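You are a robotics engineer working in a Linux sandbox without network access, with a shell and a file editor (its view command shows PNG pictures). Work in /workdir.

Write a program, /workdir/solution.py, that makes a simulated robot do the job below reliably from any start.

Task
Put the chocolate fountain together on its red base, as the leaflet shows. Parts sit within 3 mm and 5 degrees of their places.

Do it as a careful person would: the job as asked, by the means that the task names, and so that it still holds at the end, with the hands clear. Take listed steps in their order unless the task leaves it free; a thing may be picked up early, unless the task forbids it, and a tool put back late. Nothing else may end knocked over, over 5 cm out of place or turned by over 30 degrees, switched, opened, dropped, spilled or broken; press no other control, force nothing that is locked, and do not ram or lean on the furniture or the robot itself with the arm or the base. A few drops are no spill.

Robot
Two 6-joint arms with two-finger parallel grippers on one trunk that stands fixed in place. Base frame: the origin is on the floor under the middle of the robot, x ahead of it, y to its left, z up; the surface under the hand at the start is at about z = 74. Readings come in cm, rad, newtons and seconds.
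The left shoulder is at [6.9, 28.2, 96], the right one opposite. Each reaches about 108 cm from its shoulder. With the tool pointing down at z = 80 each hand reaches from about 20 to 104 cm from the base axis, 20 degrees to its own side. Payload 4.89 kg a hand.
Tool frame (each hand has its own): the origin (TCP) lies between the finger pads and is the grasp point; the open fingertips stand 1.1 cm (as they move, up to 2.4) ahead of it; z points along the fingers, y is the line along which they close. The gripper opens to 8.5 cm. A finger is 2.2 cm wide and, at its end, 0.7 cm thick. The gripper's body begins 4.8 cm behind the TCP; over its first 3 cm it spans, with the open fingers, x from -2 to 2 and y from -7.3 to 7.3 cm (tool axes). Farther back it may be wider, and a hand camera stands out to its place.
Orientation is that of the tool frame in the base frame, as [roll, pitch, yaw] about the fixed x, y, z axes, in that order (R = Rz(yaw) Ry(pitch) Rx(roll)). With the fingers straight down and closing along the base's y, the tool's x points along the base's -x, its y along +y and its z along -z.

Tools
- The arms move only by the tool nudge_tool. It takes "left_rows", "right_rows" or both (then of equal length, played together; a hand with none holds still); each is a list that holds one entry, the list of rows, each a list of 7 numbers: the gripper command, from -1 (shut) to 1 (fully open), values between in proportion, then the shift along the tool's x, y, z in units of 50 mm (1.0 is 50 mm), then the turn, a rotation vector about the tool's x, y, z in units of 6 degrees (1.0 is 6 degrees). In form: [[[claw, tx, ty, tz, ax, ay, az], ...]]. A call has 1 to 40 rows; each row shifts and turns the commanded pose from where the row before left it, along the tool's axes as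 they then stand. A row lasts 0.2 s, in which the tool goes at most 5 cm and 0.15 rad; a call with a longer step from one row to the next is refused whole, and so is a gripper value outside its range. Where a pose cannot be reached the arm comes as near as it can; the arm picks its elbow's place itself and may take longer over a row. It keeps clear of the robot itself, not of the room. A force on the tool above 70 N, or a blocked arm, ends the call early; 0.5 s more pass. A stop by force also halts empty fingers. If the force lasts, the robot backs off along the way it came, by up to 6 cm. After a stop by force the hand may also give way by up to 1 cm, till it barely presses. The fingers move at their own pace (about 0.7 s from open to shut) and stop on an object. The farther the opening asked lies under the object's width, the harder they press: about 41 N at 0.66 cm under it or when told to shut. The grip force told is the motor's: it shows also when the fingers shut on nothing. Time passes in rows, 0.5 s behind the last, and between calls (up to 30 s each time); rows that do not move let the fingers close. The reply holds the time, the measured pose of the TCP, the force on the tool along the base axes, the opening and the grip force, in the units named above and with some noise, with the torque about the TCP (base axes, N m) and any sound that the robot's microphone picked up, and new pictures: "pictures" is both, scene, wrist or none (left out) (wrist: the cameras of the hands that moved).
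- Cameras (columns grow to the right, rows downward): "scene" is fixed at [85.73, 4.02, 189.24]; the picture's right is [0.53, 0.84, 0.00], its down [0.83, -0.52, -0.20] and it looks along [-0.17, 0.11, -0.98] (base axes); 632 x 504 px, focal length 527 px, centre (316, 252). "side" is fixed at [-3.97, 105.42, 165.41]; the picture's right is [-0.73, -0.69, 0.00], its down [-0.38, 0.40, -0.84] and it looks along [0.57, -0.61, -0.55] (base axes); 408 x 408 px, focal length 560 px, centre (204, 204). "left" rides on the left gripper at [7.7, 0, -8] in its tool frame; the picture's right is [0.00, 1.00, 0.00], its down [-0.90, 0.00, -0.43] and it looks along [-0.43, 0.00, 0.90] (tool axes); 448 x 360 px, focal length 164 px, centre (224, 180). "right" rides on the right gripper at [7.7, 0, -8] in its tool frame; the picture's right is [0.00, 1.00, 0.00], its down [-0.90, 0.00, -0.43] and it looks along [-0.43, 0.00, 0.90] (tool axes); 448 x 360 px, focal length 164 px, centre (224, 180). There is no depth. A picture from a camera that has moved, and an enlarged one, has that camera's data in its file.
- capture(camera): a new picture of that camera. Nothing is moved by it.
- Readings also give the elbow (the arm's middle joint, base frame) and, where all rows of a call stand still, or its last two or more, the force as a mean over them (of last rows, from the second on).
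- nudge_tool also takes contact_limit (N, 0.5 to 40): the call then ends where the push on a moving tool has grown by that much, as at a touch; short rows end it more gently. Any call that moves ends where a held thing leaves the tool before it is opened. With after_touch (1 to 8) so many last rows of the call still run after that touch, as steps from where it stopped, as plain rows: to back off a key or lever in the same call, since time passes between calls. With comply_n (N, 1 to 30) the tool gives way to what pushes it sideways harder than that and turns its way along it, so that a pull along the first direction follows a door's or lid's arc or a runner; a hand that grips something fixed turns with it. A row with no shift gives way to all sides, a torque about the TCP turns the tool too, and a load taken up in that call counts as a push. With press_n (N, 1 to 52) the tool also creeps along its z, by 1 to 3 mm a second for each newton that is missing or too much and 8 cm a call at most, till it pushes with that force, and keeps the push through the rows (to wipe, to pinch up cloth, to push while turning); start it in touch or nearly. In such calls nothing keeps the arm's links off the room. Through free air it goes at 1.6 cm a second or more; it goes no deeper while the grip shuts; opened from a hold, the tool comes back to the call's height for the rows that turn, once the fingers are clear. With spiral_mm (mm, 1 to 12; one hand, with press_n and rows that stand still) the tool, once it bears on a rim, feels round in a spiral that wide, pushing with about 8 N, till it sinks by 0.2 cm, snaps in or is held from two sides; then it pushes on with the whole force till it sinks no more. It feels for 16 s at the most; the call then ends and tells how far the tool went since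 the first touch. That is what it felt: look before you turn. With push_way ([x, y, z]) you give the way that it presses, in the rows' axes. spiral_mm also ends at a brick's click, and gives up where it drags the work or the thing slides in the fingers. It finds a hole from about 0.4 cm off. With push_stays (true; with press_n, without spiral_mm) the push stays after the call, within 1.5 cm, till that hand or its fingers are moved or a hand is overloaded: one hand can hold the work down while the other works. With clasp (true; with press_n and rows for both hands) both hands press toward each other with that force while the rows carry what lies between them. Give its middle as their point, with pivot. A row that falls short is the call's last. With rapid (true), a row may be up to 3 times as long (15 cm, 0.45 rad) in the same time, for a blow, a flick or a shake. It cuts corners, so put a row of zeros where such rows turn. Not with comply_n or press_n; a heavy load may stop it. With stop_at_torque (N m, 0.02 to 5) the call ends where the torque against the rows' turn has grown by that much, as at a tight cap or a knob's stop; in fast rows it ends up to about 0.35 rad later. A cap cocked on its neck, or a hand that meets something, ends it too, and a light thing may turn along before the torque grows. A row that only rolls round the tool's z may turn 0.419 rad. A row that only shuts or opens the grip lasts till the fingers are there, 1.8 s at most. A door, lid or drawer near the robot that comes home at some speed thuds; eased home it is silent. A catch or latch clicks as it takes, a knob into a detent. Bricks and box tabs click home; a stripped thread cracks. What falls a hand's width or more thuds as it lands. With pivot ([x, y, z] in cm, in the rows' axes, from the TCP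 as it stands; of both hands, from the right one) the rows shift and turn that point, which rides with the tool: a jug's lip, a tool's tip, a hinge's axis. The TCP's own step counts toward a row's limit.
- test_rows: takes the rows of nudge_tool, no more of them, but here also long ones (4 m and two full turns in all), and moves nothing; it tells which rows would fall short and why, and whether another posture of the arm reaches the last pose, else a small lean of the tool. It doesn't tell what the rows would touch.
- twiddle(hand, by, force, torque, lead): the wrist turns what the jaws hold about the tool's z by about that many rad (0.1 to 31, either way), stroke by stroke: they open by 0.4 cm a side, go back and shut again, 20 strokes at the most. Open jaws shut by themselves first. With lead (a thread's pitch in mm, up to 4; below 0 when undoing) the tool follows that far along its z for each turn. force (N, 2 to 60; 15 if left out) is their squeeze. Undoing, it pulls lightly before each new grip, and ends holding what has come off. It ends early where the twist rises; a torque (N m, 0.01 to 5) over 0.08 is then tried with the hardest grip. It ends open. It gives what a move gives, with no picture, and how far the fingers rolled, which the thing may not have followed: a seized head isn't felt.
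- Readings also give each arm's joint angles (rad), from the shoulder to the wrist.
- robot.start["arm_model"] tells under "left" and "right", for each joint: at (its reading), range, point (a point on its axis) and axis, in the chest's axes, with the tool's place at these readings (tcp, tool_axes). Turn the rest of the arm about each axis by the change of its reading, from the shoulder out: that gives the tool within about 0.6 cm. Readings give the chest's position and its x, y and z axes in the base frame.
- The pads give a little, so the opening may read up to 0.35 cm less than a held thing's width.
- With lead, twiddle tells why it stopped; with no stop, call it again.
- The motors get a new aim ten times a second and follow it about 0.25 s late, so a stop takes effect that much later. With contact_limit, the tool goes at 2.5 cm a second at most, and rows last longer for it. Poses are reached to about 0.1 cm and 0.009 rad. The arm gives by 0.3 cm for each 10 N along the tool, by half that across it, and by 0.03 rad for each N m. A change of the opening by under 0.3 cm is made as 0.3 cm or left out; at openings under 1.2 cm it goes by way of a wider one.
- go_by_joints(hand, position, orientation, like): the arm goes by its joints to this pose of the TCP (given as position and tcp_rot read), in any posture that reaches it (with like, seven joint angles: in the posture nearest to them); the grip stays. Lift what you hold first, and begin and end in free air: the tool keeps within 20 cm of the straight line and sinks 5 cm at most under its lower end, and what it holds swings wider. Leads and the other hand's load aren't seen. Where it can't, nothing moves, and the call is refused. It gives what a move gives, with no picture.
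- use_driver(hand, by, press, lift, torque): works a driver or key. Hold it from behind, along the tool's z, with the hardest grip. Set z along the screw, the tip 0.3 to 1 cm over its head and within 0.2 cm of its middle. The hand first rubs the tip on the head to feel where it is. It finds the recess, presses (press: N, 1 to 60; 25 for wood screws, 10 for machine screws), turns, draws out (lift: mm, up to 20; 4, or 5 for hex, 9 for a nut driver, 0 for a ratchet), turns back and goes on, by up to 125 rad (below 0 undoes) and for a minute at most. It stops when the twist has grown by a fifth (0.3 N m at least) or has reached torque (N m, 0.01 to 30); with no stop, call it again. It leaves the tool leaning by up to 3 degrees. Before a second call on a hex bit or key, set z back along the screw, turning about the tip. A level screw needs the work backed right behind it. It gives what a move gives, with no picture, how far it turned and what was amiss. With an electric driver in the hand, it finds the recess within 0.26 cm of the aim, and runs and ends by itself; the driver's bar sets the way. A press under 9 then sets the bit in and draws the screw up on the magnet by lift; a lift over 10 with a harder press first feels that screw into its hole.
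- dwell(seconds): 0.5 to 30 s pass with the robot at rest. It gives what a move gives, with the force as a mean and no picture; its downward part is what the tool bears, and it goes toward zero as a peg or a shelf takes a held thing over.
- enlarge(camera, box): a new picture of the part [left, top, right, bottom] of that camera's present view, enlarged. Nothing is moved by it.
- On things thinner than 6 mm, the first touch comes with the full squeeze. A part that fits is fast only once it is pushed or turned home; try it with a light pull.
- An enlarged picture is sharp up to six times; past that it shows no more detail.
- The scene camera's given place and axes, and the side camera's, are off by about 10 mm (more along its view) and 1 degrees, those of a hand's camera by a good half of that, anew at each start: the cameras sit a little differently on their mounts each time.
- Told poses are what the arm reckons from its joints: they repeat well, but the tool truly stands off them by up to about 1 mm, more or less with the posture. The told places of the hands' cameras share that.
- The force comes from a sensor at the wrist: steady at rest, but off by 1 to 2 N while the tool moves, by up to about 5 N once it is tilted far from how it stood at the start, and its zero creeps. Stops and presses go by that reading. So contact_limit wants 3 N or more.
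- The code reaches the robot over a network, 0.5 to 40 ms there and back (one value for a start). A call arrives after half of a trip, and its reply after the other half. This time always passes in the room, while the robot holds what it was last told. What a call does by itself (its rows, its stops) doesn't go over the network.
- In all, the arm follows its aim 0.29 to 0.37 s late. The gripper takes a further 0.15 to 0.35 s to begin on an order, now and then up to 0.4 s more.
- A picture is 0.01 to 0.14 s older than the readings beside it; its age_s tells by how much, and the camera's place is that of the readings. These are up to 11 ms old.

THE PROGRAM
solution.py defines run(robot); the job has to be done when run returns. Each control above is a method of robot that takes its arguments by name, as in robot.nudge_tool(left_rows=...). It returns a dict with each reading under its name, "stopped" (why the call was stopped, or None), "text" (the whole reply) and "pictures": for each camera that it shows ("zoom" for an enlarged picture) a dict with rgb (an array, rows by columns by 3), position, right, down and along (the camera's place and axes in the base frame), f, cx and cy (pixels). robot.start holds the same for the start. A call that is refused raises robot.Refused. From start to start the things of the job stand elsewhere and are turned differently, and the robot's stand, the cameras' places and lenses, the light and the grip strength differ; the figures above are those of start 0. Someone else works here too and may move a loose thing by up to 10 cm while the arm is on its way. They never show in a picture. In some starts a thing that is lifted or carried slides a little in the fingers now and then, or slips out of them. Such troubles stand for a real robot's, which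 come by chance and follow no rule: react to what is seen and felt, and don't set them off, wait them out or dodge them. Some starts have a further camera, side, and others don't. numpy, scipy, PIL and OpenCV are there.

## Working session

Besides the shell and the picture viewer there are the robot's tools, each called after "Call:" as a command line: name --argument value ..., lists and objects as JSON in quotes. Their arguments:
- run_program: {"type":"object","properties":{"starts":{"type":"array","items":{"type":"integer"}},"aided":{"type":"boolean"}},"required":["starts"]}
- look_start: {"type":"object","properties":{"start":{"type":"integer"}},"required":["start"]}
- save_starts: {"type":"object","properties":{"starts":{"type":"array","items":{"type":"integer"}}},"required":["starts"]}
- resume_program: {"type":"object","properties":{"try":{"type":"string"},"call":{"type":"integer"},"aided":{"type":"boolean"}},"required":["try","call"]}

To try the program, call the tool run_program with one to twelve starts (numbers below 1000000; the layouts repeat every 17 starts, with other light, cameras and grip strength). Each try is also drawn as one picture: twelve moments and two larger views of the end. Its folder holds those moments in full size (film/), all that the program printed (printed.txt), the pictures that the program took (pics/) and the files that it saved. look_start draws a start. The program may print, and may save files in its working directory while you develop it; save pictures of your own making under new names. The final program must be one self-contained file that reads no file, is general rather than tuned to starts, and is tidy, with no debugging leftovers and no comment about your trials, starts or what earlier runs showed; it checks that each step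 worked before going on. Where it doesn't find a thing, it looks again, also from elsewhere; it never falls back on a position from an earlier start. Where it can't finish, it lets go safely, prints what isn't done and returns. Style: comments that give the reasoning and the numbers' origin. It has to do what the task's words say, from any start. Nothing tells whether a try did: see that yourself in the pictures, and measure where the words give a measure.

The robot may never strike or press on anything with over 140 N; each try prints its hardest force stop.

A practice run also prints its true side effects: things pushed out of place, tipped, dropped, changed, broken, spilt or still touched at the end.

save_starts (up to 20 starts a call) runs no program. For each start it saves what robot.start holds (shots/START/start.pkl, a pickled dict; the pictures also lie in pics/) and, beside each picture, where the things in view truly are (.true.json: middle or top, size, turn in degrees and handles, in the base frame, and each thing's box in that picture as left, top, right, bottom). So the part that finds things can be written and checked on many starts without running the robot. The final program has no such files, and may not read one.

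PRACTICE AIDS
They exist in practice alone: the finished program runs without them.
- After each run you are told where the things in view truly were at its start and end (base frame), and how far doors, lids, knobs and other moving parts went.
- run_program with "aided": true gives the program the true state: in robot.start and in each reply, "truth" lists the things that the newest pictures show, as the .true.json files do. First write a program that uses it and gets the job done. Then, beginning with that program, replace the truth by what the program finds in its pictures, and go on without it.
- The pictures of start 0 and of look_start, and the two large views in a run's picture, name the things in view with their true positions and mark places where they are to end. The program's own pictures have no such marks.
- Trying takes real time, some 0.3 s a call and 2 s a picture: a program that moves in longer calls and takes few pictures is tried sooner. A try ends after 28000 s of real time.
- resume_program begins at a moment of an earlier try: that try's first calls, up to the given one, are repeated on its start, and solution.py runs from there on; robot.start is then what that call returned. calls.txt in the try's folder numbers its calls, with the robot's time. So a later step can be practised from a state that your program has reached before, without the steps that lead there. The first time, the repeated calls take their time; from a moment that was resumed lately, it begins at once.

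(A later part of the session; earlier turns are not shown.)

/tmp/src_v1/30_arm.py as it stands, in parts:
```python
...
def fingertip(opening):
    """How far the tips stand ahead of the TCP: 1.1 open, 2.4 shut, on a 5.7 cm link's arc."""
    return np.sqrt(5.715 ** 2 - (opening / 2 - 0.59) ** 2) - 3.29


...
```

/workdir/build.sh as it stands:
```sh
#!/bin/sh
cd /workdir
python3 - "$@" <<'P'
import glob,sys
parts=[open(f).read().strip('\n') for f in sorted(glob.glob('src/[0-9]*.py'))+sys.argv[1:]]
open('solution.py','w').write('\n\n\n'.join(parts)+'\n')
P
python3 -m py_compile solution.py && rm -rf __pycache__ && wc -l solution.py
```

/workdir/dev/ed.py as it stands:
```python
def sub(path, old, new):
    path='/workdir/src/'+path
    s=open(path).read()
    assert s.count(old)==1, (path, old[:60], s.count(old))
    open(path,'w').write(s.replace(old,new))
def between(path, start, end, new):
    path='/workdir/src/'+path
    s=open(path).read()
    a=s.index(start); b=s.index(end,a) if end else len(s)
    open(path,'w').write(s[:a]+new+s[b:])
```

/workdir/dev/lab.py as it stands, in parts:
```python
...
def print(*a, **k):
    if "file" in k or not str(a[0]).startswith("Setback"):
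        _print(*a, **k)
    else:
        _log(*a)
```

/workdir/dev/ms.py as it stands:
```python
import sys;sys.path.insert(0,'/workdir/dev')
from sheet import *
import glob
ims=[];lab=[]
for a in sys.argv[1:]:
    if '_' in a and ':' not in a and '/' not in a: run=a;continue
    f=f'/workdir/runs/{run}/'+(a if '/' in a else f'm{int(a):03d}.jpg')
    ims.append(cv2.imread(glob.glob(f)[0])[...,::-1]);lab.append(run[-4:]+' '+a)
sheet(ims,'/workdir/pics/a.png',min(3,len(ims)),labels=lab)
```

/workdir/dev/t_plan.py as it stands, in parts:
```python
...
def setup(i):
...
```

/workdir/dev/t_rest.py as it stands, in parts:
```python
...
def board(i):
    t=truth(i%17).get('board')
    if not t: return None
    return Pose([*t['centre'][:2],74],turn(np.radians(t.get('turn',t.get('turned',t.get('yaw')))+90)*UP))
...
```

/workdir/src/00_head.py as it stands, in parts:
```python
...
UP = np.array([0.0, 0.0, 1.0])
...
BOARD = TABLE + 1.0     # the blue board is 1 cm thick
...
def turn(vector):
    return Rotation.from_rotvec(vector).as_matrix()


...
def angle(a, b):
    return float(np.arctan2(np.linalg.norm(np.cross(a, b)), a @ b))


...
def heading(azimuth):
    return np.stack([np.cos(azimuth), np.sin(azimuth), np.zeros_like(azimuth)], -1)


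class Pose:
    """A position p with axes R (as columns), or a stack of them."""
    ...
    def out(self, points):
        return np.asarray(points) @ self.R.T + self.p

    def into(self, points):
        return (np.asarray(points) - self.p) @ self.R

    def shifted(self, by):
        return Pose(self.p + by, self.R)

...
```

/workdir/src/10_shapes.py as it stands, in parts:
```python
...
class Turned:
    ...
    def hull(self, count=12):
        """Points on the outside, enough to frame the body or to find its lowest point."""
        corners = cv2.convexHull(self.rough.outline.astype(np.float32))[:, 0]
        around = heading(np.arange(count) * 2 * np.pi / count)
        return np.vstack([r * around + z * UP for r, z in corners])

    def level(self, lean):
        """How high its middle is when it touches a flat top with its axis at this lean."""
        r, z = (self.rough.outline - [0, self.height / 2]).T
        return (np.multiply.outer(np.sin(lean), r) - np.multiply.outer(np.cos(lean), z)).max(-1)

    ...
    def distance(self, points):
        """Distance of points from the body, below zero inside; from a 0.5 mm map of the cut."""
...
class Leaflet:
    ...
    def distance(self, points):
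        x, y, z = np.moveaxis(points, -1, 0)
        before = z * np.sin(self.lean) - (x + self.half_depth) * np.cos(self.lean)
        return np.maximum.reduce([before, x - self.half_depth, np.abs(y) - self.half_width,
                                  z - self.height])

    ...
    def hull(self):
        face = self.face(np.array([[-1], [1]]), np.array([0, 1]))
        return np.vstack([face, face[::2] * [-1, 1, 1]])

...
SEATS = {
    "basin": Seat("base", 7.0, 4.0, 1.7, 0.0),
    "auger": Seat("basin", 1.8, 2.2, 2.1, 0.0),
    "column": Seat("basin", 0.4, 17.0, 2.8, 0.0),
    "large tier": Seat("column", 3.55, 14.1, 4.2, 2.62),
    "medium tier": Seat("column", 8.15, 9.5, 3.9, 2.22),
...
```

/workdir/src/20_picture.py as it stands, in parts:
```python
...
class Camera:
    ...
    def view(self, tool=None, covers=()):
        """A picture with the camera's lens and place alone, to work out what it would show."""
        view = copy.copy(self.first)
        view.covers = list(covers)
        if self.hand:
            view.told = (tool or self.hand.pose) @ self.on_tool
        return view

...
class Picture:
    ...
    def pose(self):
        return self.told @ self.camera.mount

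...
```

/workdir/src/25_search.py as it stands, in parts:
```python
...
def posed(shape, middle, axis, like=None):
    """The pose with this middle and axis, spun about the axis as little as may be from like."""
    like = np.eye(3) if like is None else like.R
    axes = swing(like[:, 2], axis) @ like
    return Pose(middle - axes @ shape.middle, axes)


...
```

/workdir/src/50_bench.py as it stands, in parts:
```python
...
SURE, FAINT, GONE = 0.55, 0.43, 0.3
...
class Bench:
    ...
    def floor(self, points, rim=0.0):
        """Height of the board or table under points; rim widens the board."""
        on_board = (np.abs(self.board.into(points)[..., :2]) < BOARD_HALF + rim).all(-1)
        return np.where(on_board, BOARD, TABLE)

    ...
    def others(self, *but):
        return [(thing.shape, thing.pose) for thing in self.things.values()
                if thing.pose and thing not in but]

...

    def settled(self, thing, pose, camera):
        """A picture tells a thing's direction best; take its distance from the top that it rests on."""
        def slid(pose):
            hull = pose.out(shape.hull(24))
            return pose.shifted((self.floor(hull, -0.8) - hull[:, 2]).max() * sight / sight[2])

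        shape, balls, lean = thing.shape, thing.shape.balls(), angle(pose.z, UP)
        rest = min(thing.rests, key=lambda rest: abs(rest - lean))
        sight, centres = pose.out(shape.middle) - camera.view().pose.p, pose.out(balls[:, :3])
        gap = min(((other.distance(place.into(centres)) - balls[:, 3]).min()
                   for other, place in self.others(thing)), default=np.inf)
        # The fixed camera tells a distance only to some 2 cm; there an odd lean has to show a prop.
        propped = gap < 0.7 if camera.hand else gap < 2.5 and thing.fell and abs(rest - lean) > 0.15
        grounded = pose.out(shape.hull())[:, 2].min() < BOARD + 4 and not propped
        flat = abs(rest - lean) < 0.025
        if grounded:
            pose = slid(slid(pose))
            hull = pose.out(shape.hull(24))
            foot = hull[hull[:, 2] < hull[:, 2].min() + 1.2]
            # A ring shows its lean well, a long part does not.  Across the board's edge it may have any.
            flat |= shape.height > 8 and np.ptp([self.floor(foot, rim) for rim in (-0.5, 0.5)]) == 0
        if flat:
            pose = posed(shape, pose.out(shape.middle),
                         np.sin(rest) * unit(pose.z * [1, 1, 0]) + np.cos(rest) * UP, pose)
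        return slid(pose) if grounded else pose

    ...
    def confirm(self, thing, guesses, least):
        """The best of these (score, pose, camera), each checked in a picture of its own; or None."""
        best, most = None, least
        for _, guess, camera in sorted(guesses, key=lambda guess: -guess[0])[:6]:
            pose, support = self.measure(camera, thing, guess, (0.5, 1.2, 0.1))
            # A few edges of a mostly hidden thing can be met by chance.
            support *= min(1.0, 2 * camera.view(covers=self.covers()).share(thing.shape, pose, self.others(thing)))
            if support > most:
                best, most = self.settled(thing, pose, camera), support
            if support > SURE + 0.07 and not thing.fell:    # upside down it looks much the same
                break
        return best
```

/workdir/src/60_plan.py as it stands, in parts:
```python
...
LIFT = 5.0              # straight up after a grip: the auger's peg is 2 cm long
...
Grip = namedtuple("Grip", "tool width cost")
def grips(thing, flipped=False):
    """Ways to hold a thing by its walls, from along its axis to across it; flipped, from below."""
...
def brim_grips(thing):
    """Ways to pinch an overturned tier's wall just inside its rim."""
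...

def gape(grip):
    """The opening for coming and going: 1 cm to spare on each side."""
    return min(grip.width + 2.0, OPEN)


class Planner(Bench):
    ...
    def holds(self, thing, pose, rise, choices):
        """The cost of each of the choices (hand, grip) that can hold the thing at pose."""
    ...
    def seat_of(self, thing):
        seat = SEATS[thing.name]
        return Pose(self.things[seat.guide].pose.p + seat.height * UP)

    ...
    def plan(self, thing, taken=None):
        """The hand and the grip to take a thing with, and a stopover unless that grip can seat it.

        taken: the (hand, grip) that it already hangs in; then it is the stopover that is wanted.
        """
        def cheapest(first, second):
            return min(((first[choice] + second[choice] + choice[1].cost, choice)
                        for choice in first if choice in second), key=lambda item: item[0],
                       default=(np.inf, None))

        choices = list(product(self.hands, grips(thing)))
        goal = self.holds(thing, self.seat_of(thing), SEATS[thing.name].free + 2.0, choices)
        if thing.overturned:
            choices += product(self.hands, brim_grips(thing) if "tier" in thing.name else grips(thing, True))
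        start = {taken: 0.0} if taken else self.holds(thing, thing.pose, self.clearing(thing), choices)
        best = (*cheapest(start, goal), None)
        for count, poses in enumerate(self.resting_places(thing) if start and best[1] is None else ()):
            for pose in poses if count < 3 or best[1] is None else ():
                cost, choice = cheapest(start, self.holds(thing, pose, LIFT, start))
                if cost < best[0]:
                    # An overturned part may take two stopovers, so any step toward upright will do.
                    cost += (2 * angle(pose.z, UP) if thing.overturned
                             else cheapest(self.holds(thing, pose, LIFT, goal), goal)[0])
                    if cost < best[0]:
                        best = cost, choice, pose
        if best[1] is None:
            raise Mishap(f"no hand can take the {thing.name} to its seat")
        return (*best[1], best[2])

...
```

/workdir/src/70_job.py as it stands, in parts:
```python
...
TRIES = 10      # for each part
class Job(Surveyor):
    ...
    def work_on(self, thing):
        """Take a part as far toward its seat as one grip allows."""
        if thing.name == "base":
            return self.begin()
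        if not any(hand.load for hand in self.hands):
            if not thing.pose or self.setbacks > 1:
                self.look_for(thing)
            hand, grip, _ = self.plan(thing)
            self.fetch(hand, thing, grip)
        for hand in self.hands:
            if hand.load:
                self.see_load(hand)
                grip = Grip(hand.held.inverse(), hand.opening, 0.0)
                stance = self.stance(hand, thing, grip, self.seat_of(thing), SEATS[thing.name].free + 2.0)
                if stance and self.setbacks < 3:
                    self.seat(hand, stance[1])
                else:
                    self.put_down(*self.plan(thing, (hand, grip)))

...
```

```bash
cd /workdir/dev; python3 state.py 014_start119 109 | grep -v "stand\|auger\|column\|basin"; python3 state.py 014_start120 114| grep -v "stand\|auger\|column\|basin"; grep "crown" ../runs/014_start120/log.txt | grep -v "s=0\.[0-4]" | cut -c1-180 | sed -n 5,40p
```

```text
board [71.5  8.8 74. ] 0.0
  base         [71.6 10.  80.5] [0. 0. 1.] 0 seated 
  leaflet      [98.4 41.  74. ] [0. 0. 1.] 0  
  large tier   [77.  30.  77.1] [0. 0. 1.] 0  
  medium tier  [65.5 43.5 77.1] [0. 0. 1.] 0  
  small tier   [56.  26.4 76.8] [-0.24  0.    0.97] 14  
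  crown        [86.8 47.5 77.1] [0.44 0.87 0.22] 77  fell
board [64.8 10.3 74. ] -1.0
  base         [64.7 12.7 80.5] [-0.  0.  1.] 0 seated 
  leaflet      [93.8 36.1 74. ] [0. 0. 1.] 0  
  large tier   [70.7 29.7 77.2] [0. 0. 1.] 0  
  medium tier  [60.5 48.3 77.1] [-0.  0.  1.] 0  
  small tier   [48.5 30.7 76.6] [-0.2   0.01  0.98] 11  
  crown        [81.5 52.1 76.5] [-0.33  0.93  0.15] 81  fell
[ 102.6 c82]   m046 left crown s=0.92 n=392 sp=0.6 mid=[76.24 53.13 76.31] d=[ 0.09  0.   -0.01] ax=[ 0.57 34.94 93.7 ] ERR [-0.06  0.13  0.01] tilt 20
[ 104.9 c84]   m047 left crown s=0.95 n=458 sp=0.25 mid=[76.25 53.12 76.31] d=[ 0.01 -0.01 -0.01] ax=[ 0.59 34.9  93.71] ERR [-0.05  0.12  0.01] tilt 20
[ 113.3 c89]   m048 left crown s=0.94 n=447 sp=0.25 mid=[76.16 53.15 81.31] d=[-0.06  0.03  0.01] ax=[ 0.16 34.6  93.82] ERR [-0.04  0.15  0.01] tilt 20
[ 128.8 c91] LAB drop crown [75.66 52.53 86.76] lean 2.34
[ 142.1 c109]   m057 scene crown s=0.73 n=171 sp=0.5 mid=[81.45 52.06 76.71] d=[-0.14 -0.05  0.2 ] ax=[-32.69  93.3   15.03] ERR [-0.25  0.06  0.21] tilt 81
[ 142.1 c114] PLAN crown
[ 142.1 c114] MISHAP in plan no hand can take the crown to its seat
[ 142.1 c114] Setback: no hand can take the crown to its seat
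[ 142.1 c123]   m069 scene crown s=0.72 n=171 sp=0.25 mid=[81.52 52.07 76.57] d=[-0.01 -0.01  0.02] ax=[-32.47  93.43  14.71] ERR [-0.18  0.07  0.07] tilt 81
[ 142.1 c124] LOOK_FOR crown
[ 165.1 c135]   m077 right crown s=0.75 n=232 sp=0.5 mid=[73.91 16.88 86.59] d=[ 0.4   0.09 -0.26] ax=[ 88.46   8.95 -45.77] ERR [ -7.79 -35.12  10.09] tilt 81
[ 165.1 c140]   m082 right crown s=0.58 n=89 sp=0.5 mid=[81.8  52.46 76.29] d=[ 0.31 -0.42  0.34] ax=[-38.05  90.83  17.37] ERR [ 0.1   0.46 -0.21] tilt 81
[ 165.1 c140] PLAN crown
[ 165.1 c140] FETCH left crown 
[ 186.7 c142] CHECK_NEIGHBOURS left  crown
[ 189.8 c147] MISHAP in fetch the left hand does not see the crown
[ 189.8 c147] Setback: the left hand does not see the crown
[ 198.3 c163]   m095 scene crown s=0.73 n=171 sp=0.5 mid=[81.46 52.06 76.68] d=[-0.16 -0.03  0.14] ax=[-32.67  93.32  14.99] ERR [-0.24  0.06  0.18] tilt 81
[ 198.3 c168] LOOK_FOR crown
[ 255.9 c212]   m131 left crown s=0.57 n=109 sp=0.5 mid=[83.6  47.77 81.18] d=[0.4  0.03 1.02] ax=[-49.44  82.76  26.58] ERR [ 1.9  -4.23  4.68] tilt 81
[ 255.9 c217]   m136 left crown s=0.57 n=48 sp=0.5 mid=[82.71 46.85 83.14] d=[ 0.95 -0.1   1.91] ax=[-59.22  70.07  39.79] ERR [ 1.01 -5.15  6.64] tilt 81
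[ 255.9 c217] PLAN crown
[ 255.9 c217] MISHAP in plan no hand can take the crown to its seat
[ 255.9 c217] Setback: no hand can take the crown to its seat
[ 266.6 c233]   m146 scene crown s=0.73 n=171 sp=0.5 mid=[81.45 52.06 76.71] d=[-0.18 -0.05  0.2 ] ax=[-32.67  93.31  15.04] ERR [-0.25  0.06  0.21] tilt 81
[ 266.6 c238] LOOK_FOR crown
[ 282.5 c242]   m152 right crown s=0.54 n=103 sp=0.5 mid=[80.65 50.   77.27] d=[ 0.34 -0.04  0.01] ax=[-39.09  90.83  14.89] ERR [-1.05 -2.    0.77] tilt 81
[ 282.5 c249]   m158 right crown s=0.62 n=98 sp=0.5 mid=[81.72 52.52 76.27] d=[ 0.15 -0.11 -0.03] ax=[-31.61  93.94  13.26] ERR [ 0.02  0.52 -0.23] tilt 81
[ 282.5 c250]   m159 right crown s=0.71 n=54 sp=0.5 mid=[82.76 55.25 75.2 ] d=[-0.11  0.    0.1 ] ax=[-31.7   93.37  16.66] ERR [ 1.06  3.25 -1.3 ] tilt 81
[ 282.5 c251]   m160 right crown s=0.56 n=104 sp=0.5 mid=[80.67 50.03 77.28] d=[ 0.26  0.   -0.02] ax=[-38.77  90.99  14.73] ERR [-1.03 -1.97  0.78] tilt 81
[ 282.5 c254] PLAN crown
[ 282.5 c254] FETCH left crown 
[ 300.1 c256] CHECK_NEIGHBOURS left  crown
[ 303.0 c260]   m165 left crown s=0.92 n=284 sp=1.5 mid=[81.66 52.12 76.55] d=[-1.11 -3.14  1.35] ax=[-32.3   93.43  15.08] ERR [-0.04  0.12  0.05] tilt 81
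[ 303.0 c260] PLAN crown
[ 303.0 c260] MISHAP in plan no hand can take the crown to its seat
```

View /workdir/runs/014_start120/film.png

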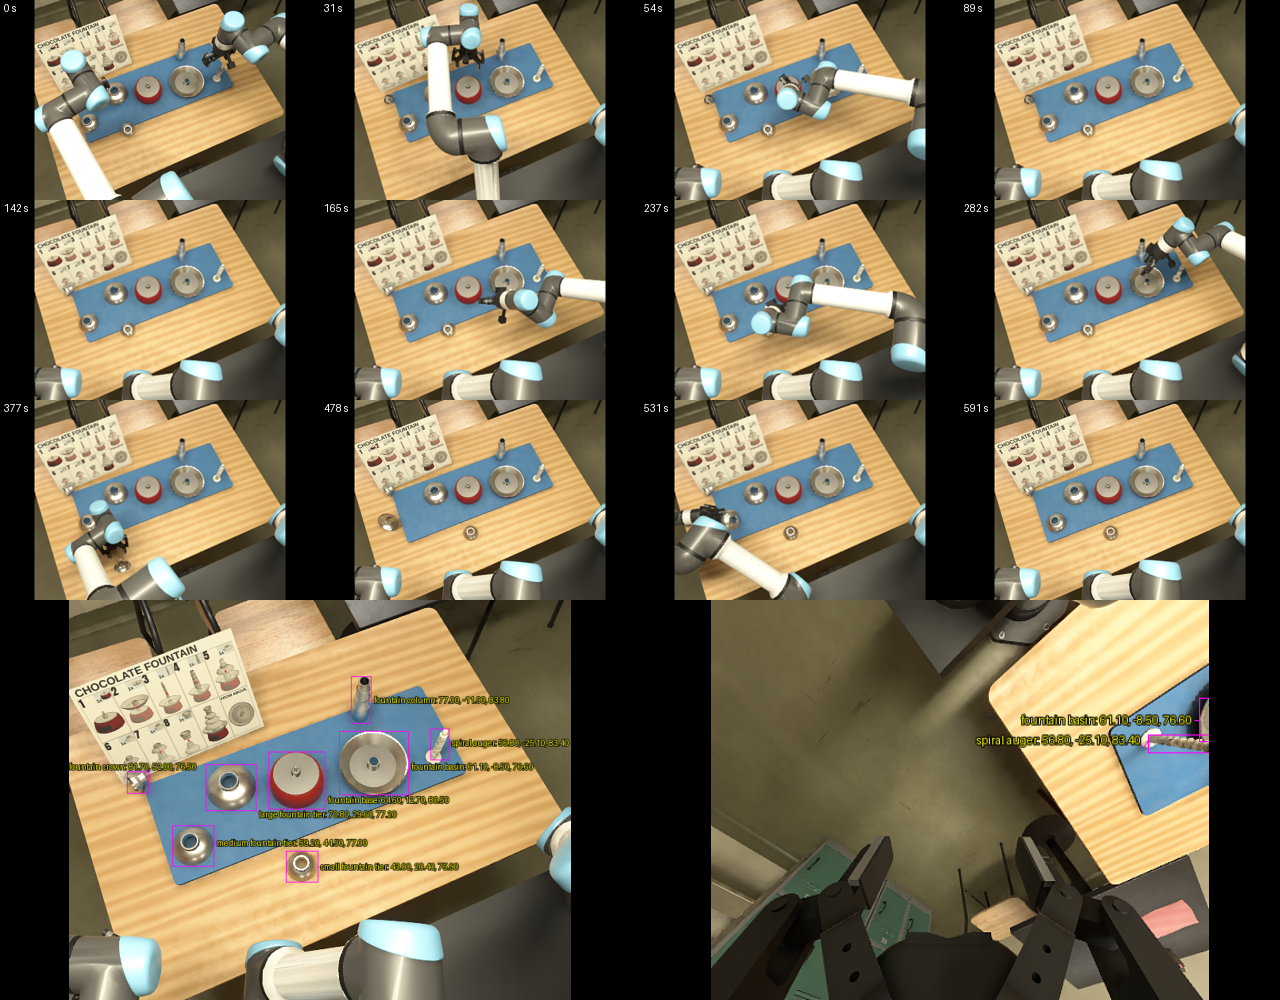

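```bash
cd /workdir; python3 dev/ms.py 014_start120 77 131 165; cd dev; python3 - <<'E'
from ed import *
sub('60_plan.py','''def gape(grip):''','''def end_grips(thing):
    """Ways to hold the lying crown by its two ends, for where there is no room beside it."""
    height = thing.shape.height
    for side, past in product((-1, 1), (0.5, -0.7)):
        axes = turn([0, -np.pi / 2, 0]) @ turn(side * np.pi / 2 * UP)
        yield Grip(Pose(thing.shape.middle + (past - fingertip(height)) * axes[:, 2], axes), height, 1 - past)


def gape(grip):''')
sub('60_plan.py','''        start = {taken: 0.0} if taken''','''        if thing.name == "crown":
            choices += product(self.hands, end_grips(thing))
        start = {taken: 0.0} if taken''')
E
cat > t_leaf2.py <<'E'
from t_plan import *
rng=np.random.default_rng(int(sys.argv[1]));n=sys.argv[2];k=int(sys.argv[3]);res=[]
for i in rng.integers(17,size=3):
    f,b=setup(i)
    for m in SEATS:
        if m==n: break
        b.things[m].pose=b.seat_of(b.things[m]);b.things[m].seated=True
    T=b.things[n];Lf=b.things['leaflet'];L=T.rests[k];out=f'{i}:'
    for az in range(0,360,30):
        ax=Lf.pose.R@(np.sin(L)*heading(np.radians(az))+np.cos(L)*UP);y=rng.uniform(-5,15)
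        for x in np.arange(-22,-5,.1):
            p=Lf.pose.out([x,y,0]);p[2]=b.floor(p)+T.shape.level(L);T.pose=posed(T.shape,p,ax)
            if Lf.shape.distance(Lf.pose.into(T.pose.out(T.shape.hull(24)))).min()<0: break
        ch=list(product(b.hands,[*grips(T),*end_grips(T)]+list((brim_grips(T) if 'tier' in n else grips(T,True)) if T.overturned else [])))
        st=b.holds(T,T.pose,LIFT,ch);ws=sorted({round(g.width,1) for h,g in st})
        out+=f' {az}:'+(','.join(map(str,ws)) or '-');res.append(bool(st))
    print(out,flush=True)
print(np.mean(res))
E
python3 t_leaf2.py 0 crown 1 & python3 t_leaf2.py 1 crown 0; wait
```

```text
14: 0:3.5,5.4 30:3.5,5.4 60:3.5,5.4 90:3.5,5.4 120:3.5,5.4 150:5.4 180:5.4 210:5.4 240:3.5,5.4 270:3.5 300:3.5,5.4 330:3.5,5.4
8: 0:5.4 30:5.4 60:5.4 90:5.4 120:5.4 150:5.4 180:5.4 210:5.4 240:5.4 270:5.4 300:5.4 330:5.4
10: 0:3.5,5.4 30:3.5 60:3.5,5.4 90:3.5 120:3.5 150:5.4 180:5.4 210:5.4 240:3.5 270:3.5 300:3.5 330:3.5
8: 0:5.4 30:5.4 60:5.4 90:5.4 120:5.4 150:5.4 180:5.4 210:5.4 240:5.4 270:5.4 300:5.4 330:5.4
8: 0:3.5,5.4 30:3.5,5.4 60:3.5 90:3.5 120:3.5 150:5.4 180:5.4 210:5.4 240:3.5 270:3.5 300:3.5 330:3.5
1.0
12: 0:5.4 30:5.4 60:5.4 90:5.4 120:5.4 150:5.4 180:5.4 210:5.4 240:5.4 270:5.4 300:5.4 330:5.4
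1.0
```

View /workdir/pics/a.png

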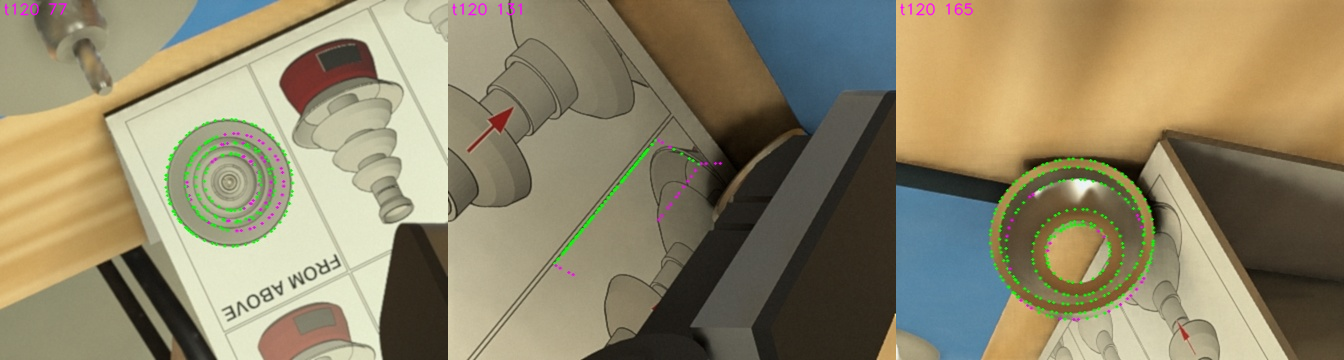

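```bash
cd /workdir/dev; python3 - <<'E'
from ed import *
between('50_bench.py','    def settled(','            pose = slid(slid(pose))','''    def props(self, thing, pose):
        """What could bear the thing: its gap to the nearest other one, and its height over the board."""
        balls = thing.shape.balls()
        centres = pose.out(balls[:, :3])
        gap = min(((other.distance(place.into(centres)) - balls[:, 3]).min()
                   for other, place in self.others(thing)), default=np.inf)
        return gap, pose.out(thing.shape.hull())[:, 2].min() - BOARD

    def settled(self, thing, pose, camera):
        """A picture tells a thing's direction best; take its distance from the top that it rests on."""
        def slid(pose):
            hull = pose.out(shape.hull(24))
            return pose.shifted((self.floor(hull, -0.8) - hull[:, 2]).max() * sight / sight[2])

        shape, lean = thing.shape, angle(pose.z, UP)
        rest = min(thing.rests, key=lambda rest: abs(rest - lean))
        sight = pose.out(shape.middle) - camera.view().pose.p
        gap, height = self.props(thing, pose)
        # The fixed camera tells a distance only to some 2 cm; there an odd lean has to show a prop.
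        propped = gap < 0.7 if camera.hand else gap < 2.5 and thing.fell and abs(rest - lean) > 0.15
        grounded = height < 4 and not propped
        flat = abs(rest - lean) < 0.025
        if grounded:
''')
sub('50_bench.py','''            if support > most:
                best, most''','''            # The leaflet's drawings fit well too, but only by a part that would float in the air.
            gap, height = self.props(thing, pose)
            if support > most and (gap < 1.2 or height < 4):
                best, most''')
sub('50_bench.py','''            if support > SURE + 0.07 and not thing.fell: ''','''            if most > SURE + 0.07 and not thing.fell: ''')
sub('70_job.py','''            if not thing.pose or self.setbacks > 1:
''','''            # If it keeps failing, the fixed camera may be mistaken; the hands take turns with it.
            if not thing.pose or self.setbacks in range(2, TRIES, 2):
''')
E
grep -n "most > SURE + 0.07" -B14 -A3 ../src/50_bench.py; cd ..; ./build.sh dev/debug.py dev/lab.py
```

```text
150-                            for score, pose in sweep(close_up, thing.shape, lean, middles)]
151-        return self.confirm(thing, guesses, least)
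152-
153-    def confirm(self, thing, guesses, least):
154-        """The best of these (score, pose, camera), each checked in a picture of its own; or None."""
155-        best, most = None, least
156-        for _, guess, camera in sorted(guesses, key=lambda guess: -guess[0])[:6]:
157-            pose, support = self.measure(camera, thing, guess, (0.5, 1.2, 0.1))
158-            # A few edges of a mostly hidden thing can be met by chance.
159-            support *= min(1.0, 2 * camera.view(covers=self.covers()).share(thing.shape, pose, self.others(thing)))
160-            # The leaflet's drawings fit well too, but only by a part that would float in the air.
161-            gap, height = self.props(thing, pose)
162-            if support > most and (gap < 1.2 or height < 4):
163-                best, most = self.settled(thing, pose, camera), support
164:            if most > SURE + 0.07 and not thing.fell:    # upside down it looks much the same
165-                break
166-        return best
2172 solution.py
```

```bash
cd /workdir/dev; python3 - <<'E'
from ed import *
sub('50_bench.py','if support > most and (gap < 1.2 or height < 4):','if support > most and not (thing.fell and gap > 1.2 and height > 4):')
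E
cd ..; ./build.sh dev/debug.py dev/lab.py
```

```text
2172 solution.py
```

Call:
run_program --starts '[123,124,125,126,127,128]' --aided true

```text
start 123: the program ran to its end; ended at 932 s after 539 calls; force stops 0; side effects: fountain large was dropped, not set down; fountain medium was dropped, not set down; picture: runs/015_start123/film.png
truly, at the start (base frame, cm): fountain base middle [73.0, 9.6, 80.5], turned 74.0 degrees; fountain basin middle [73.7, -12.8, 76.6], turned -90.0 degrees; spiral auger middle [64.2, -26.3, 83.4], turned -90.0 degrees; fountain column middle [74.6, -28.4, 83.8], turned 28.0 degrees; large fountain tier middle [77.1, 28.8, 77.2], turned -90.0 degrees; medium fountain tier middle [66.6, 51.2, 77.0], turned -62.0 degrees; small fountain tier middle [54.9, 22.8, 76.6], turned -27.0 degrees; fountain crown middle [82.1, 43.4, 76.7], turned 83.0 degrees
truly, at the end (base frame, cm): fountain base middle [73.0, 9.6, 80.5], turned 74.0 degrees; fountain basin middle [73.1, 9.7, 83.6], turned -45.0 degrees; spiral auger middle [73.0, 9.6, 91.6], turned -178.0 degrees; fountain column middle [73.0, 9.7, 91.2], turned 62.0 degrees; large fountain tier middle [73.0, 9.7, 88.2], turned 85.0 degrees; medium fountain tier middle [73.0, 9.6, 92.6], turned 158.0 degrees; small fountain tier middle [73.0, 9.6, 96.7], turned -40.0 degrees; fountain crown middle [73.0, 9.7, 100.6], turned -178.0 degrees
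The fountain is put together.

start 124: the program ran to its end; ended at 1027 s after 647 calls; force stops 0; side effects: fountain medium was dropped, not set down; fountain large was dropped, not set down; fountain column was dropped, not set down; picture: runs/015_start124/film.png
truly, at the start (base frame, cm): fountain base middle [66.5, 10.0, 80.5], turned -90.0 degrees; fountain basin middle [64.0, -9.7, 76.6], turned 80.0 degrees; spiral auger middle [59.0, -25.0, 83.4], turned -90.0 degrees; fountain column middle [95.9, -26.1, 76.2], turned -95.0 degrees; large fountain tier middle [72.0, 30.0, 77.2], turned -90.0 degrees; medium fountain tier middle [63.5, 48.0, 77.0], turned 83.0 degrees; small fountain tier middle [50.2, 21.8, 76.6], turned -147.0 degrees; fountain crown middle [77.6, 53.7, 76.3], turned 104.0 degrees; blue fountain board middle [66.5, 10.0, 75.8], turned -90.0 degrees
truly, at the end (base frame, cm): fountain base middle [66.5, 10.0, 80.5], turned -90.0 degrees; fountain basin middle [66.5, 10.0, 83.6], turned 111.0 degrees; spiral auger middle [66.5, 10.0, 91.6], turned -32.0 degrees; fountain column middle [66.5, 10.0, 91.2], turned -17.0 degrees; large fountain tier middle [66.6, 10.1, 88.2], turned 162.0 degrees; medium fountain tier middle [66.6, 10.0, 92.6], turned -161.0 degrees; small fountain tier middle [66.5, 10.0, 96.7], turned 53.0 degrees; fountain crown middle [66.6, 10.0, 100.6], turned -39.0 degrees
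The fountain is put together.

start 125: the program ran to its end; ended at 1054 s after 689 calls; force stops 0; side effects: none; picture: runs/015_start125/film.png
truly, at the start (base frame, cm): fountain base middle [68.3, 0.5, 80.5], turned -179.0 degrees; fountain basin middle [63.5, -21.5, 76.6], turned -90.0 degrees; spiral auger middle [54.0, -35.0, 83.4], turned -90.0 degrees; fountain column middle [61.7, -37.4, 83.8], turned -139.0 degrees; large fountain tier middle [67.0, 20.0, 77.2], turned -90.0 degrees; medium fountain tier middle [55.5, 33.5, 77.0], turned -90.0 degrees; small fountain tier middle [47.4, 21.8, 76.8], turned 105.0 degrees; fountain crown middle [66.4, 41.0, 76.7], turned -62.0 degrees; fountain leaflet middle [87.8, 30.2, 87.3], turned -90.0 degrees; blue fountain board middle [61.5, 0.0, 75.8], turned -90.0 degrees
truly, at the end (base frame, cm): fountain base middle [68.3, 0.5, 80.5], turned -179.0 degrees; fountain basin middle [68.3, 0.5, 83.6], turned -5.0 degrees; spiral auger middle [68.3, 0.5, 91.6], turned -37.0 degrees; fountain column middle [68.3, 0.5, 91.2], turned -113.0 degrees; large fountain tier middle [68.4, 0.5, 88.2], turned 43.0 degrees; medium fountain tier middle [68.4, 0.4, 92.6], turned -117.0 degrees; small fountain tier middle [68.4, 0.5, 96.7], turned 113.0 degrees; fountain crown middle [68.3, 0.5, 100.6], turned 124.0 degrees
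The fountain is put together.

start 126: the program ran to its end; ended at 721 s after 605 calls; force stops 0; side effects: fountain column on the floor; fountain column was dropped, not set down; fountain basin was dropped, not set down; picture: runs/015_start126/film.png
truly, at the start (base frame, cm): fountain base middle [78.0, 3.9, 80.5], turned -15.0 degrees; fountain basin middle [75.0, -16.1, 76.6], turned -92.0 degrees; spiral auger middle [65.0, -29.2, 83.4], turned -92.0 degrees; fountain column middle [74.1, -32.3, 83.8], turned -155.0 degrees; large fountain tier middle [77.9, 22.5, 77.2], turned -94.0 degrees; medium fountain tier middle [71.4, 44.2, 77.0], turned -26.0 degrees; small fountain tier middle [56.4, 28.9, 76.4], turned 165.0 degrees; fountain crown middle [84.7, 43.5, 76.7], turned -75.0 degrees; blue fountain board middle [73.7, 5.5, 75.8], turned -92.0 degrees
truly, at the end (base frame, cm): fountain base middle [78.0, 3.9, 80.5], turned -15.0 degrees; fountain basin middle [78.0, 4.0, 83.6], turned -136.0 degrees; spiral auger middle [78.0, 3.9, 91.6], turned -140.0 degrees; fountain column middle [111.6, -7.7, 2.3], turned 20.0 degrees; large fountain tier middle [77.9, 22.5, 77.2], turned -94.0 degrees; medium fountain tier middle [71.4, 44.2, 77.0], turned -26.0 degrees; small fountain tier middle [56.4, 28.9, 76.4], turned 165.0 degrees; fountain crown middle [84.7, 43.5, 76.7], turned -75.0 degrees
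Not in place: column, large tier, medium tier, small tier, crown.

start 127: the program ran to its end; ended at 842 s after 568 calls; force stops 0; side effects: none; picture: runs/015_start127/film.png
truly, at the start (base frame, cm): fountain base middle [65.4, -2.8, 80.5], turned 180.0 degrees; fountain basin middle [72.3, -24.4, 76.6], turned 119.0 degrees; spiral auger middle [54.0, -35.0, 83.4], turned -90.0 degrees; fountain column middle [56.7, -41.8, 83.8], turned -25.0 degrees; large fountain tier middle [67.0, 20.0, 77.2], turned -90.0 degrees; medium fountain tier middle [55.5, 33.5, 77.0], turned -90.0 degrees; small fountain tier middle [42.6, -12.4, 76.4], turned -54.0 degrees; fountain crown middle [69.3, 44.0, 76.2], turned 87.0 degrees; blue fountain board middle [61.5, 0.0, 75.8], turned -90.0 degrees
truly, at the end (base frame, cm): fountain base middle [65.4, -2.8, 80.5], turned 180.0 degrees; fountain basin middle [65.5, -2.8, 83.6], turned 153.0 degrees; spiral auger middle [65.4, -2.8, 91.6], turned -155.0 degrees; fountain column middle [65.5, -2.9, 91.2], turned 20.0 degrees; large fountain tier middle [65.4, -2.9, 88.2], turned -124.0 degrees; medium fountain tier middle [65.5, -2.8, 92.6], turned -170.0 degrees; small fountain tier middle [65.4, -2.8, 96.7], turned -146.0 degrees; fountain crown middle [65.4, -2.8, 100.6], turned -1.0 degrees
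The fountain is put together.

start 128: the program ran to its end; ended at 1479 s after 942 calls; force stops 0; side effects: fountain column was dropped, not set down; fountain medium was dropped, not set down; fountain large was dropped, not set down; picture: runs/015_start128/film.png
truly, at the start (base frame, cm): fountain base middle [74.6, 14.8, 80.5], turned -5.0 degrees; fountain basin middle [71.8, -4.1, 76.6], turned 92.0 degrees; spiral auger middle [68.2, -18.5, 83.4], turned -90.0 degrees; fountain column middle [89.0, 7.2, 83.8], turned 81.0 degrees; large fountain tier middle [76.7, 35.0, 77.2], turned 116.0 degrees; medium fountain tier middle [73.9, 53.1, 77.0], turned -133.0 degrees; small fountain tier middle [58.7, 33.1, 76.5], turned 159.0 degrees; fountain crown middle [86.4, 56.4, 76.7], turned -75.0 degrees
truly, at the end (base frame, cm): fountain base middle [74.6, 14.8, 80.5], turned -5.0 degrees; fountain basin middle [74.5, 14.7, 83.6], turned 117.0 degrees; spiral auger middle [67.4, -1.3, 76.1], turned 66.0 degrees; fountain column middle [74.5, 14.7, 91.2], turned 15.0 degrees; large fountain tier middle [74.6, 14.7, 88.2], turned -165.0 degrees; medium fountain tier middle [74.5, 14.7, 92.6], turned 35.0 degrees; small fountain tier middle [74.5, 14.7, 96.7], turned 108.0 degrees; fountain crown middle [74.5, 14.7, 100.6], turned -116.0 degrees
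GAVE UP auger
The fountain is put together.
```

```bash
cd /workdir; python3 dev/story.py 015
```

```text
== 015_start123
 [r40/3.2] <stopped in row 6 (right hand): the force o> [r10/1.4]
 DROP c115 auger stack LOOK [r100/2.1 via 0.0] [r-100/2.1 via 0.0] <stopped in row 9 (right hand): the force o> [l-60/2.1] <stopped in row 5 (left hand): the force on> [r-20/3.0] <stopped in row 6 (right hand): the force o> [l50/5.2]
 DROP c239 large tier stack [l-139/0.6 via 0.7] [l-158/0.7 via 0.5] [l50/5.2] <stopped in row 5 (left hand): the force on> [l50/4.6]
 DROP c338 medium tier stack [l40/4.6] <stopped in row 6 (left hand): the force on> [l40/4.0]
 DROP c397 small tier stack [l-147/0.6 via 0.5] [l-146/0.7 via 0.5] <stopped in row 10 (left hand): the force o> [l40/4.0] <stopped in row 5 (left hand): the force on> [l40/5.4]
 DROP c491 crown stack [r40/5.4] <stopped in row 6 (right hand): the force o>
== 015_start124
 [l40/3.2]
 DROP c87 basin stack [l40/3.2] <stopped in row 4 (left hand): the force on> [r0/1.4]
 DROP c146 auger stack [l0/1.4] !c169 left does not see auger.! LOOK [l-60/2.1] <stopped in row 5 (left hand): the force on> [r-100/4.2 via -0.1] [r100/4.1 via -0.1] <stopped in row 9 (right hand): the force o> [r-60/4.2]
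 DROP c260 column stack LOOK [l0/3.0] <stopped in row 6 (left hand): the force on> [l50/5.2]
 DROP c332 large tier stack [l-139/0.6 via 0.7] [l-146/0.4 via 0.7] [l50/5.2] <stopped in row 5 (left hand): the force on> [l50/4.6]
 DROP c435 medium tier stack [l-143/0.6 via 0.5] [l-130/0.7 via 0.7] <stopped in row 4 (left hand): the arm was > <stopped in row 4 (left hand): the held thi> [l40/4.6] <stopped in row 5 (left hand): the force on> [l40/4.0]
 DROP c535 small tier flip [l80/4.0] <stopped in row 6 (left hand): the force on> [l40/5.4]
 DROP c595 crown flip [l50/5.4] <stopped in row 6 (left hand): the force on>
== 015_start125
 [r40/3.2]
 DROP c87 basin transit LOOK [r40/3.2] <stopped in row 5 (right hand): the force o> [r0/1.4]
 DROP c162 auger transit [r0/1.4] <stopped in row 6 (right hand): the force o> [r0/3.0] <stopped in row 6 (right hand): the force o> [l50/5.2] <stopped in row 5 (left hand): the held thi> !c255 large tier slipped out of finger! [l50/5.2]
 DROP c286 large tier stack [r-139/0.6 via 0.7] [r164/0.6 via 0.7] <stopped in row 9 (right hand): the force o> [r50/5.2] <stopped in row 4 (right hand): the force o> [l50/4.6]
 DROP c389 medium tier flip [l-143/0.6 via 0.5] [l168/0.7 via 0.5] <stopped in row 9 (left hand): the force on> [l50/4.6] <stopped in row 6 (left hand): the force on> [l50/4.0] <stopped in row 7 (left hand): the held thi> !c492 small tier slipped out of finger! [l40/4.0]
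 DROP c519 small tier stack [l40/4.0] <stopped in row 6 (left hand): the force on> [l40/5.4] <stopped in row 7 (left hand): the held thi> !c581 crown slipped out of fingers.! [l130/5.4 via 0.0] [l-132/5.2 via 0.0] <stopped in row 9 (left hand): the force on> [l50/5.4] <stopped in row 8 (left hand): the held thi> !c642 crown slipped out of fingers.! [l40/5.4] <stopped in row 6 (left hand): the force on>
== 015_start126
 [r40/3.2]
 DROP c87 basin transit [r40/3.2] <stopped in row 6 (right hand): the force o> [r10/1.4]
 DROP c149 auger transit [r-10/1.4] <stopped in row 6 (right hand): the force o> [r-20/3.0]
 DROP c210 column stack LOOK !c299 column is not to be seen.! LOOK !c383 column is not to be seen.! LOOK !c459 column is not to be seen.! LOOK !c545 column is not to be seen.! LOOK [l50/4.2] !c604 left does not see column.!
== 015_start127
 [r40/3.2]
 DROP c92 basin transit [r40/3.2] <stopped in row 5 (right hand): the force o> [r0/1.4]
 DROP c157 auger transit [r0/1.4] !c180 right does not see auger.! LOOK [r-70/2.1] <stopped in row 7 (right hand): the force o> [r0/3.0] <stopped in row 6 (right hand): the force o> [l50/5.2]
 DROP c286 large tier flip [l-139/0.6 via 0.7] [l-151/0.5 via 0.5] <stopped in row 9 (left hand): the force on> [l50/5.2] <stopped in row 5 (left hand): the force on> [l50/4.6]
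 DROP c391 medium tier flip [l50/4.6] <stopped in row 5 (left hand): the force on> [r40/4.0]
 DROP c453 small tier stack [r40/4.0] <stopped in row 6 (right hand): the force o> [l40/5.4]
 DROP c514 crown stack [l50/5.4] <stopped in row 6 (left hand): the force on>
== 015_start128
 [l40/3.2] <stopped in row 7 (left hand): the held thi> !c86 basin slipped out of fingers.! [l40/3.2]
 DROP c112 basin transit LOOK [l40/3.2] <stopped in row 5 (left hand): the force on> [l10/1.4]
 DROP c188 auger stack LOOK !c247 auger is not to be seen.! LOOK !c314 auger is not to be seen.! LOOK [l40/2.1] !c340 left does not see auger.! LOOK !c397 auger is not to be seen.! LOOK !c466 auger is not to be seen.! => gave up auger [l-10/3.0]
 DROP c479 column stack LOOK [l50/3.6] <stopped in row 5 (left hand): the force on> [l50/5.2]
 DROP c563 large tier stack [l-139/0.6 via 0.7] [l136/0.6 via 0.7] <stopped in row 9 (left hand): the arm was > [l50/5.2] <stopped in row 5 (left hand): the force on> [l50/4.6]
 DROP c660 medium tier stack [l-143/0.6 via 0.5] [l-148/0.5 via 0.5] <stopped in row 14 (left hand): the held th> !c705 medium tier slipped out of finge! [l-143/0.6 via 0.5] [l145/0.6 via 0.5] <stopped in row 11 (left hand): the force o> [l50/4.6] <stopped in row 5 (left hand): the force on> [l50/4.0] <stopped in row 8 (left hand): the held thi> !c794 small tier slipped out of finger! [l40/4.0]
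 DROP c818 small tier stack [l40/4.0] <stopped in row 5 (left hand): the held thi> !c848 small tier slipped out of finger! [l40/4.0] <stopped in row 5 (left hand): the force on> [l40/5.4]
 DROP c899 crown flip [l40/5.4] <stopped in row 6 (left hand): the force on>
```

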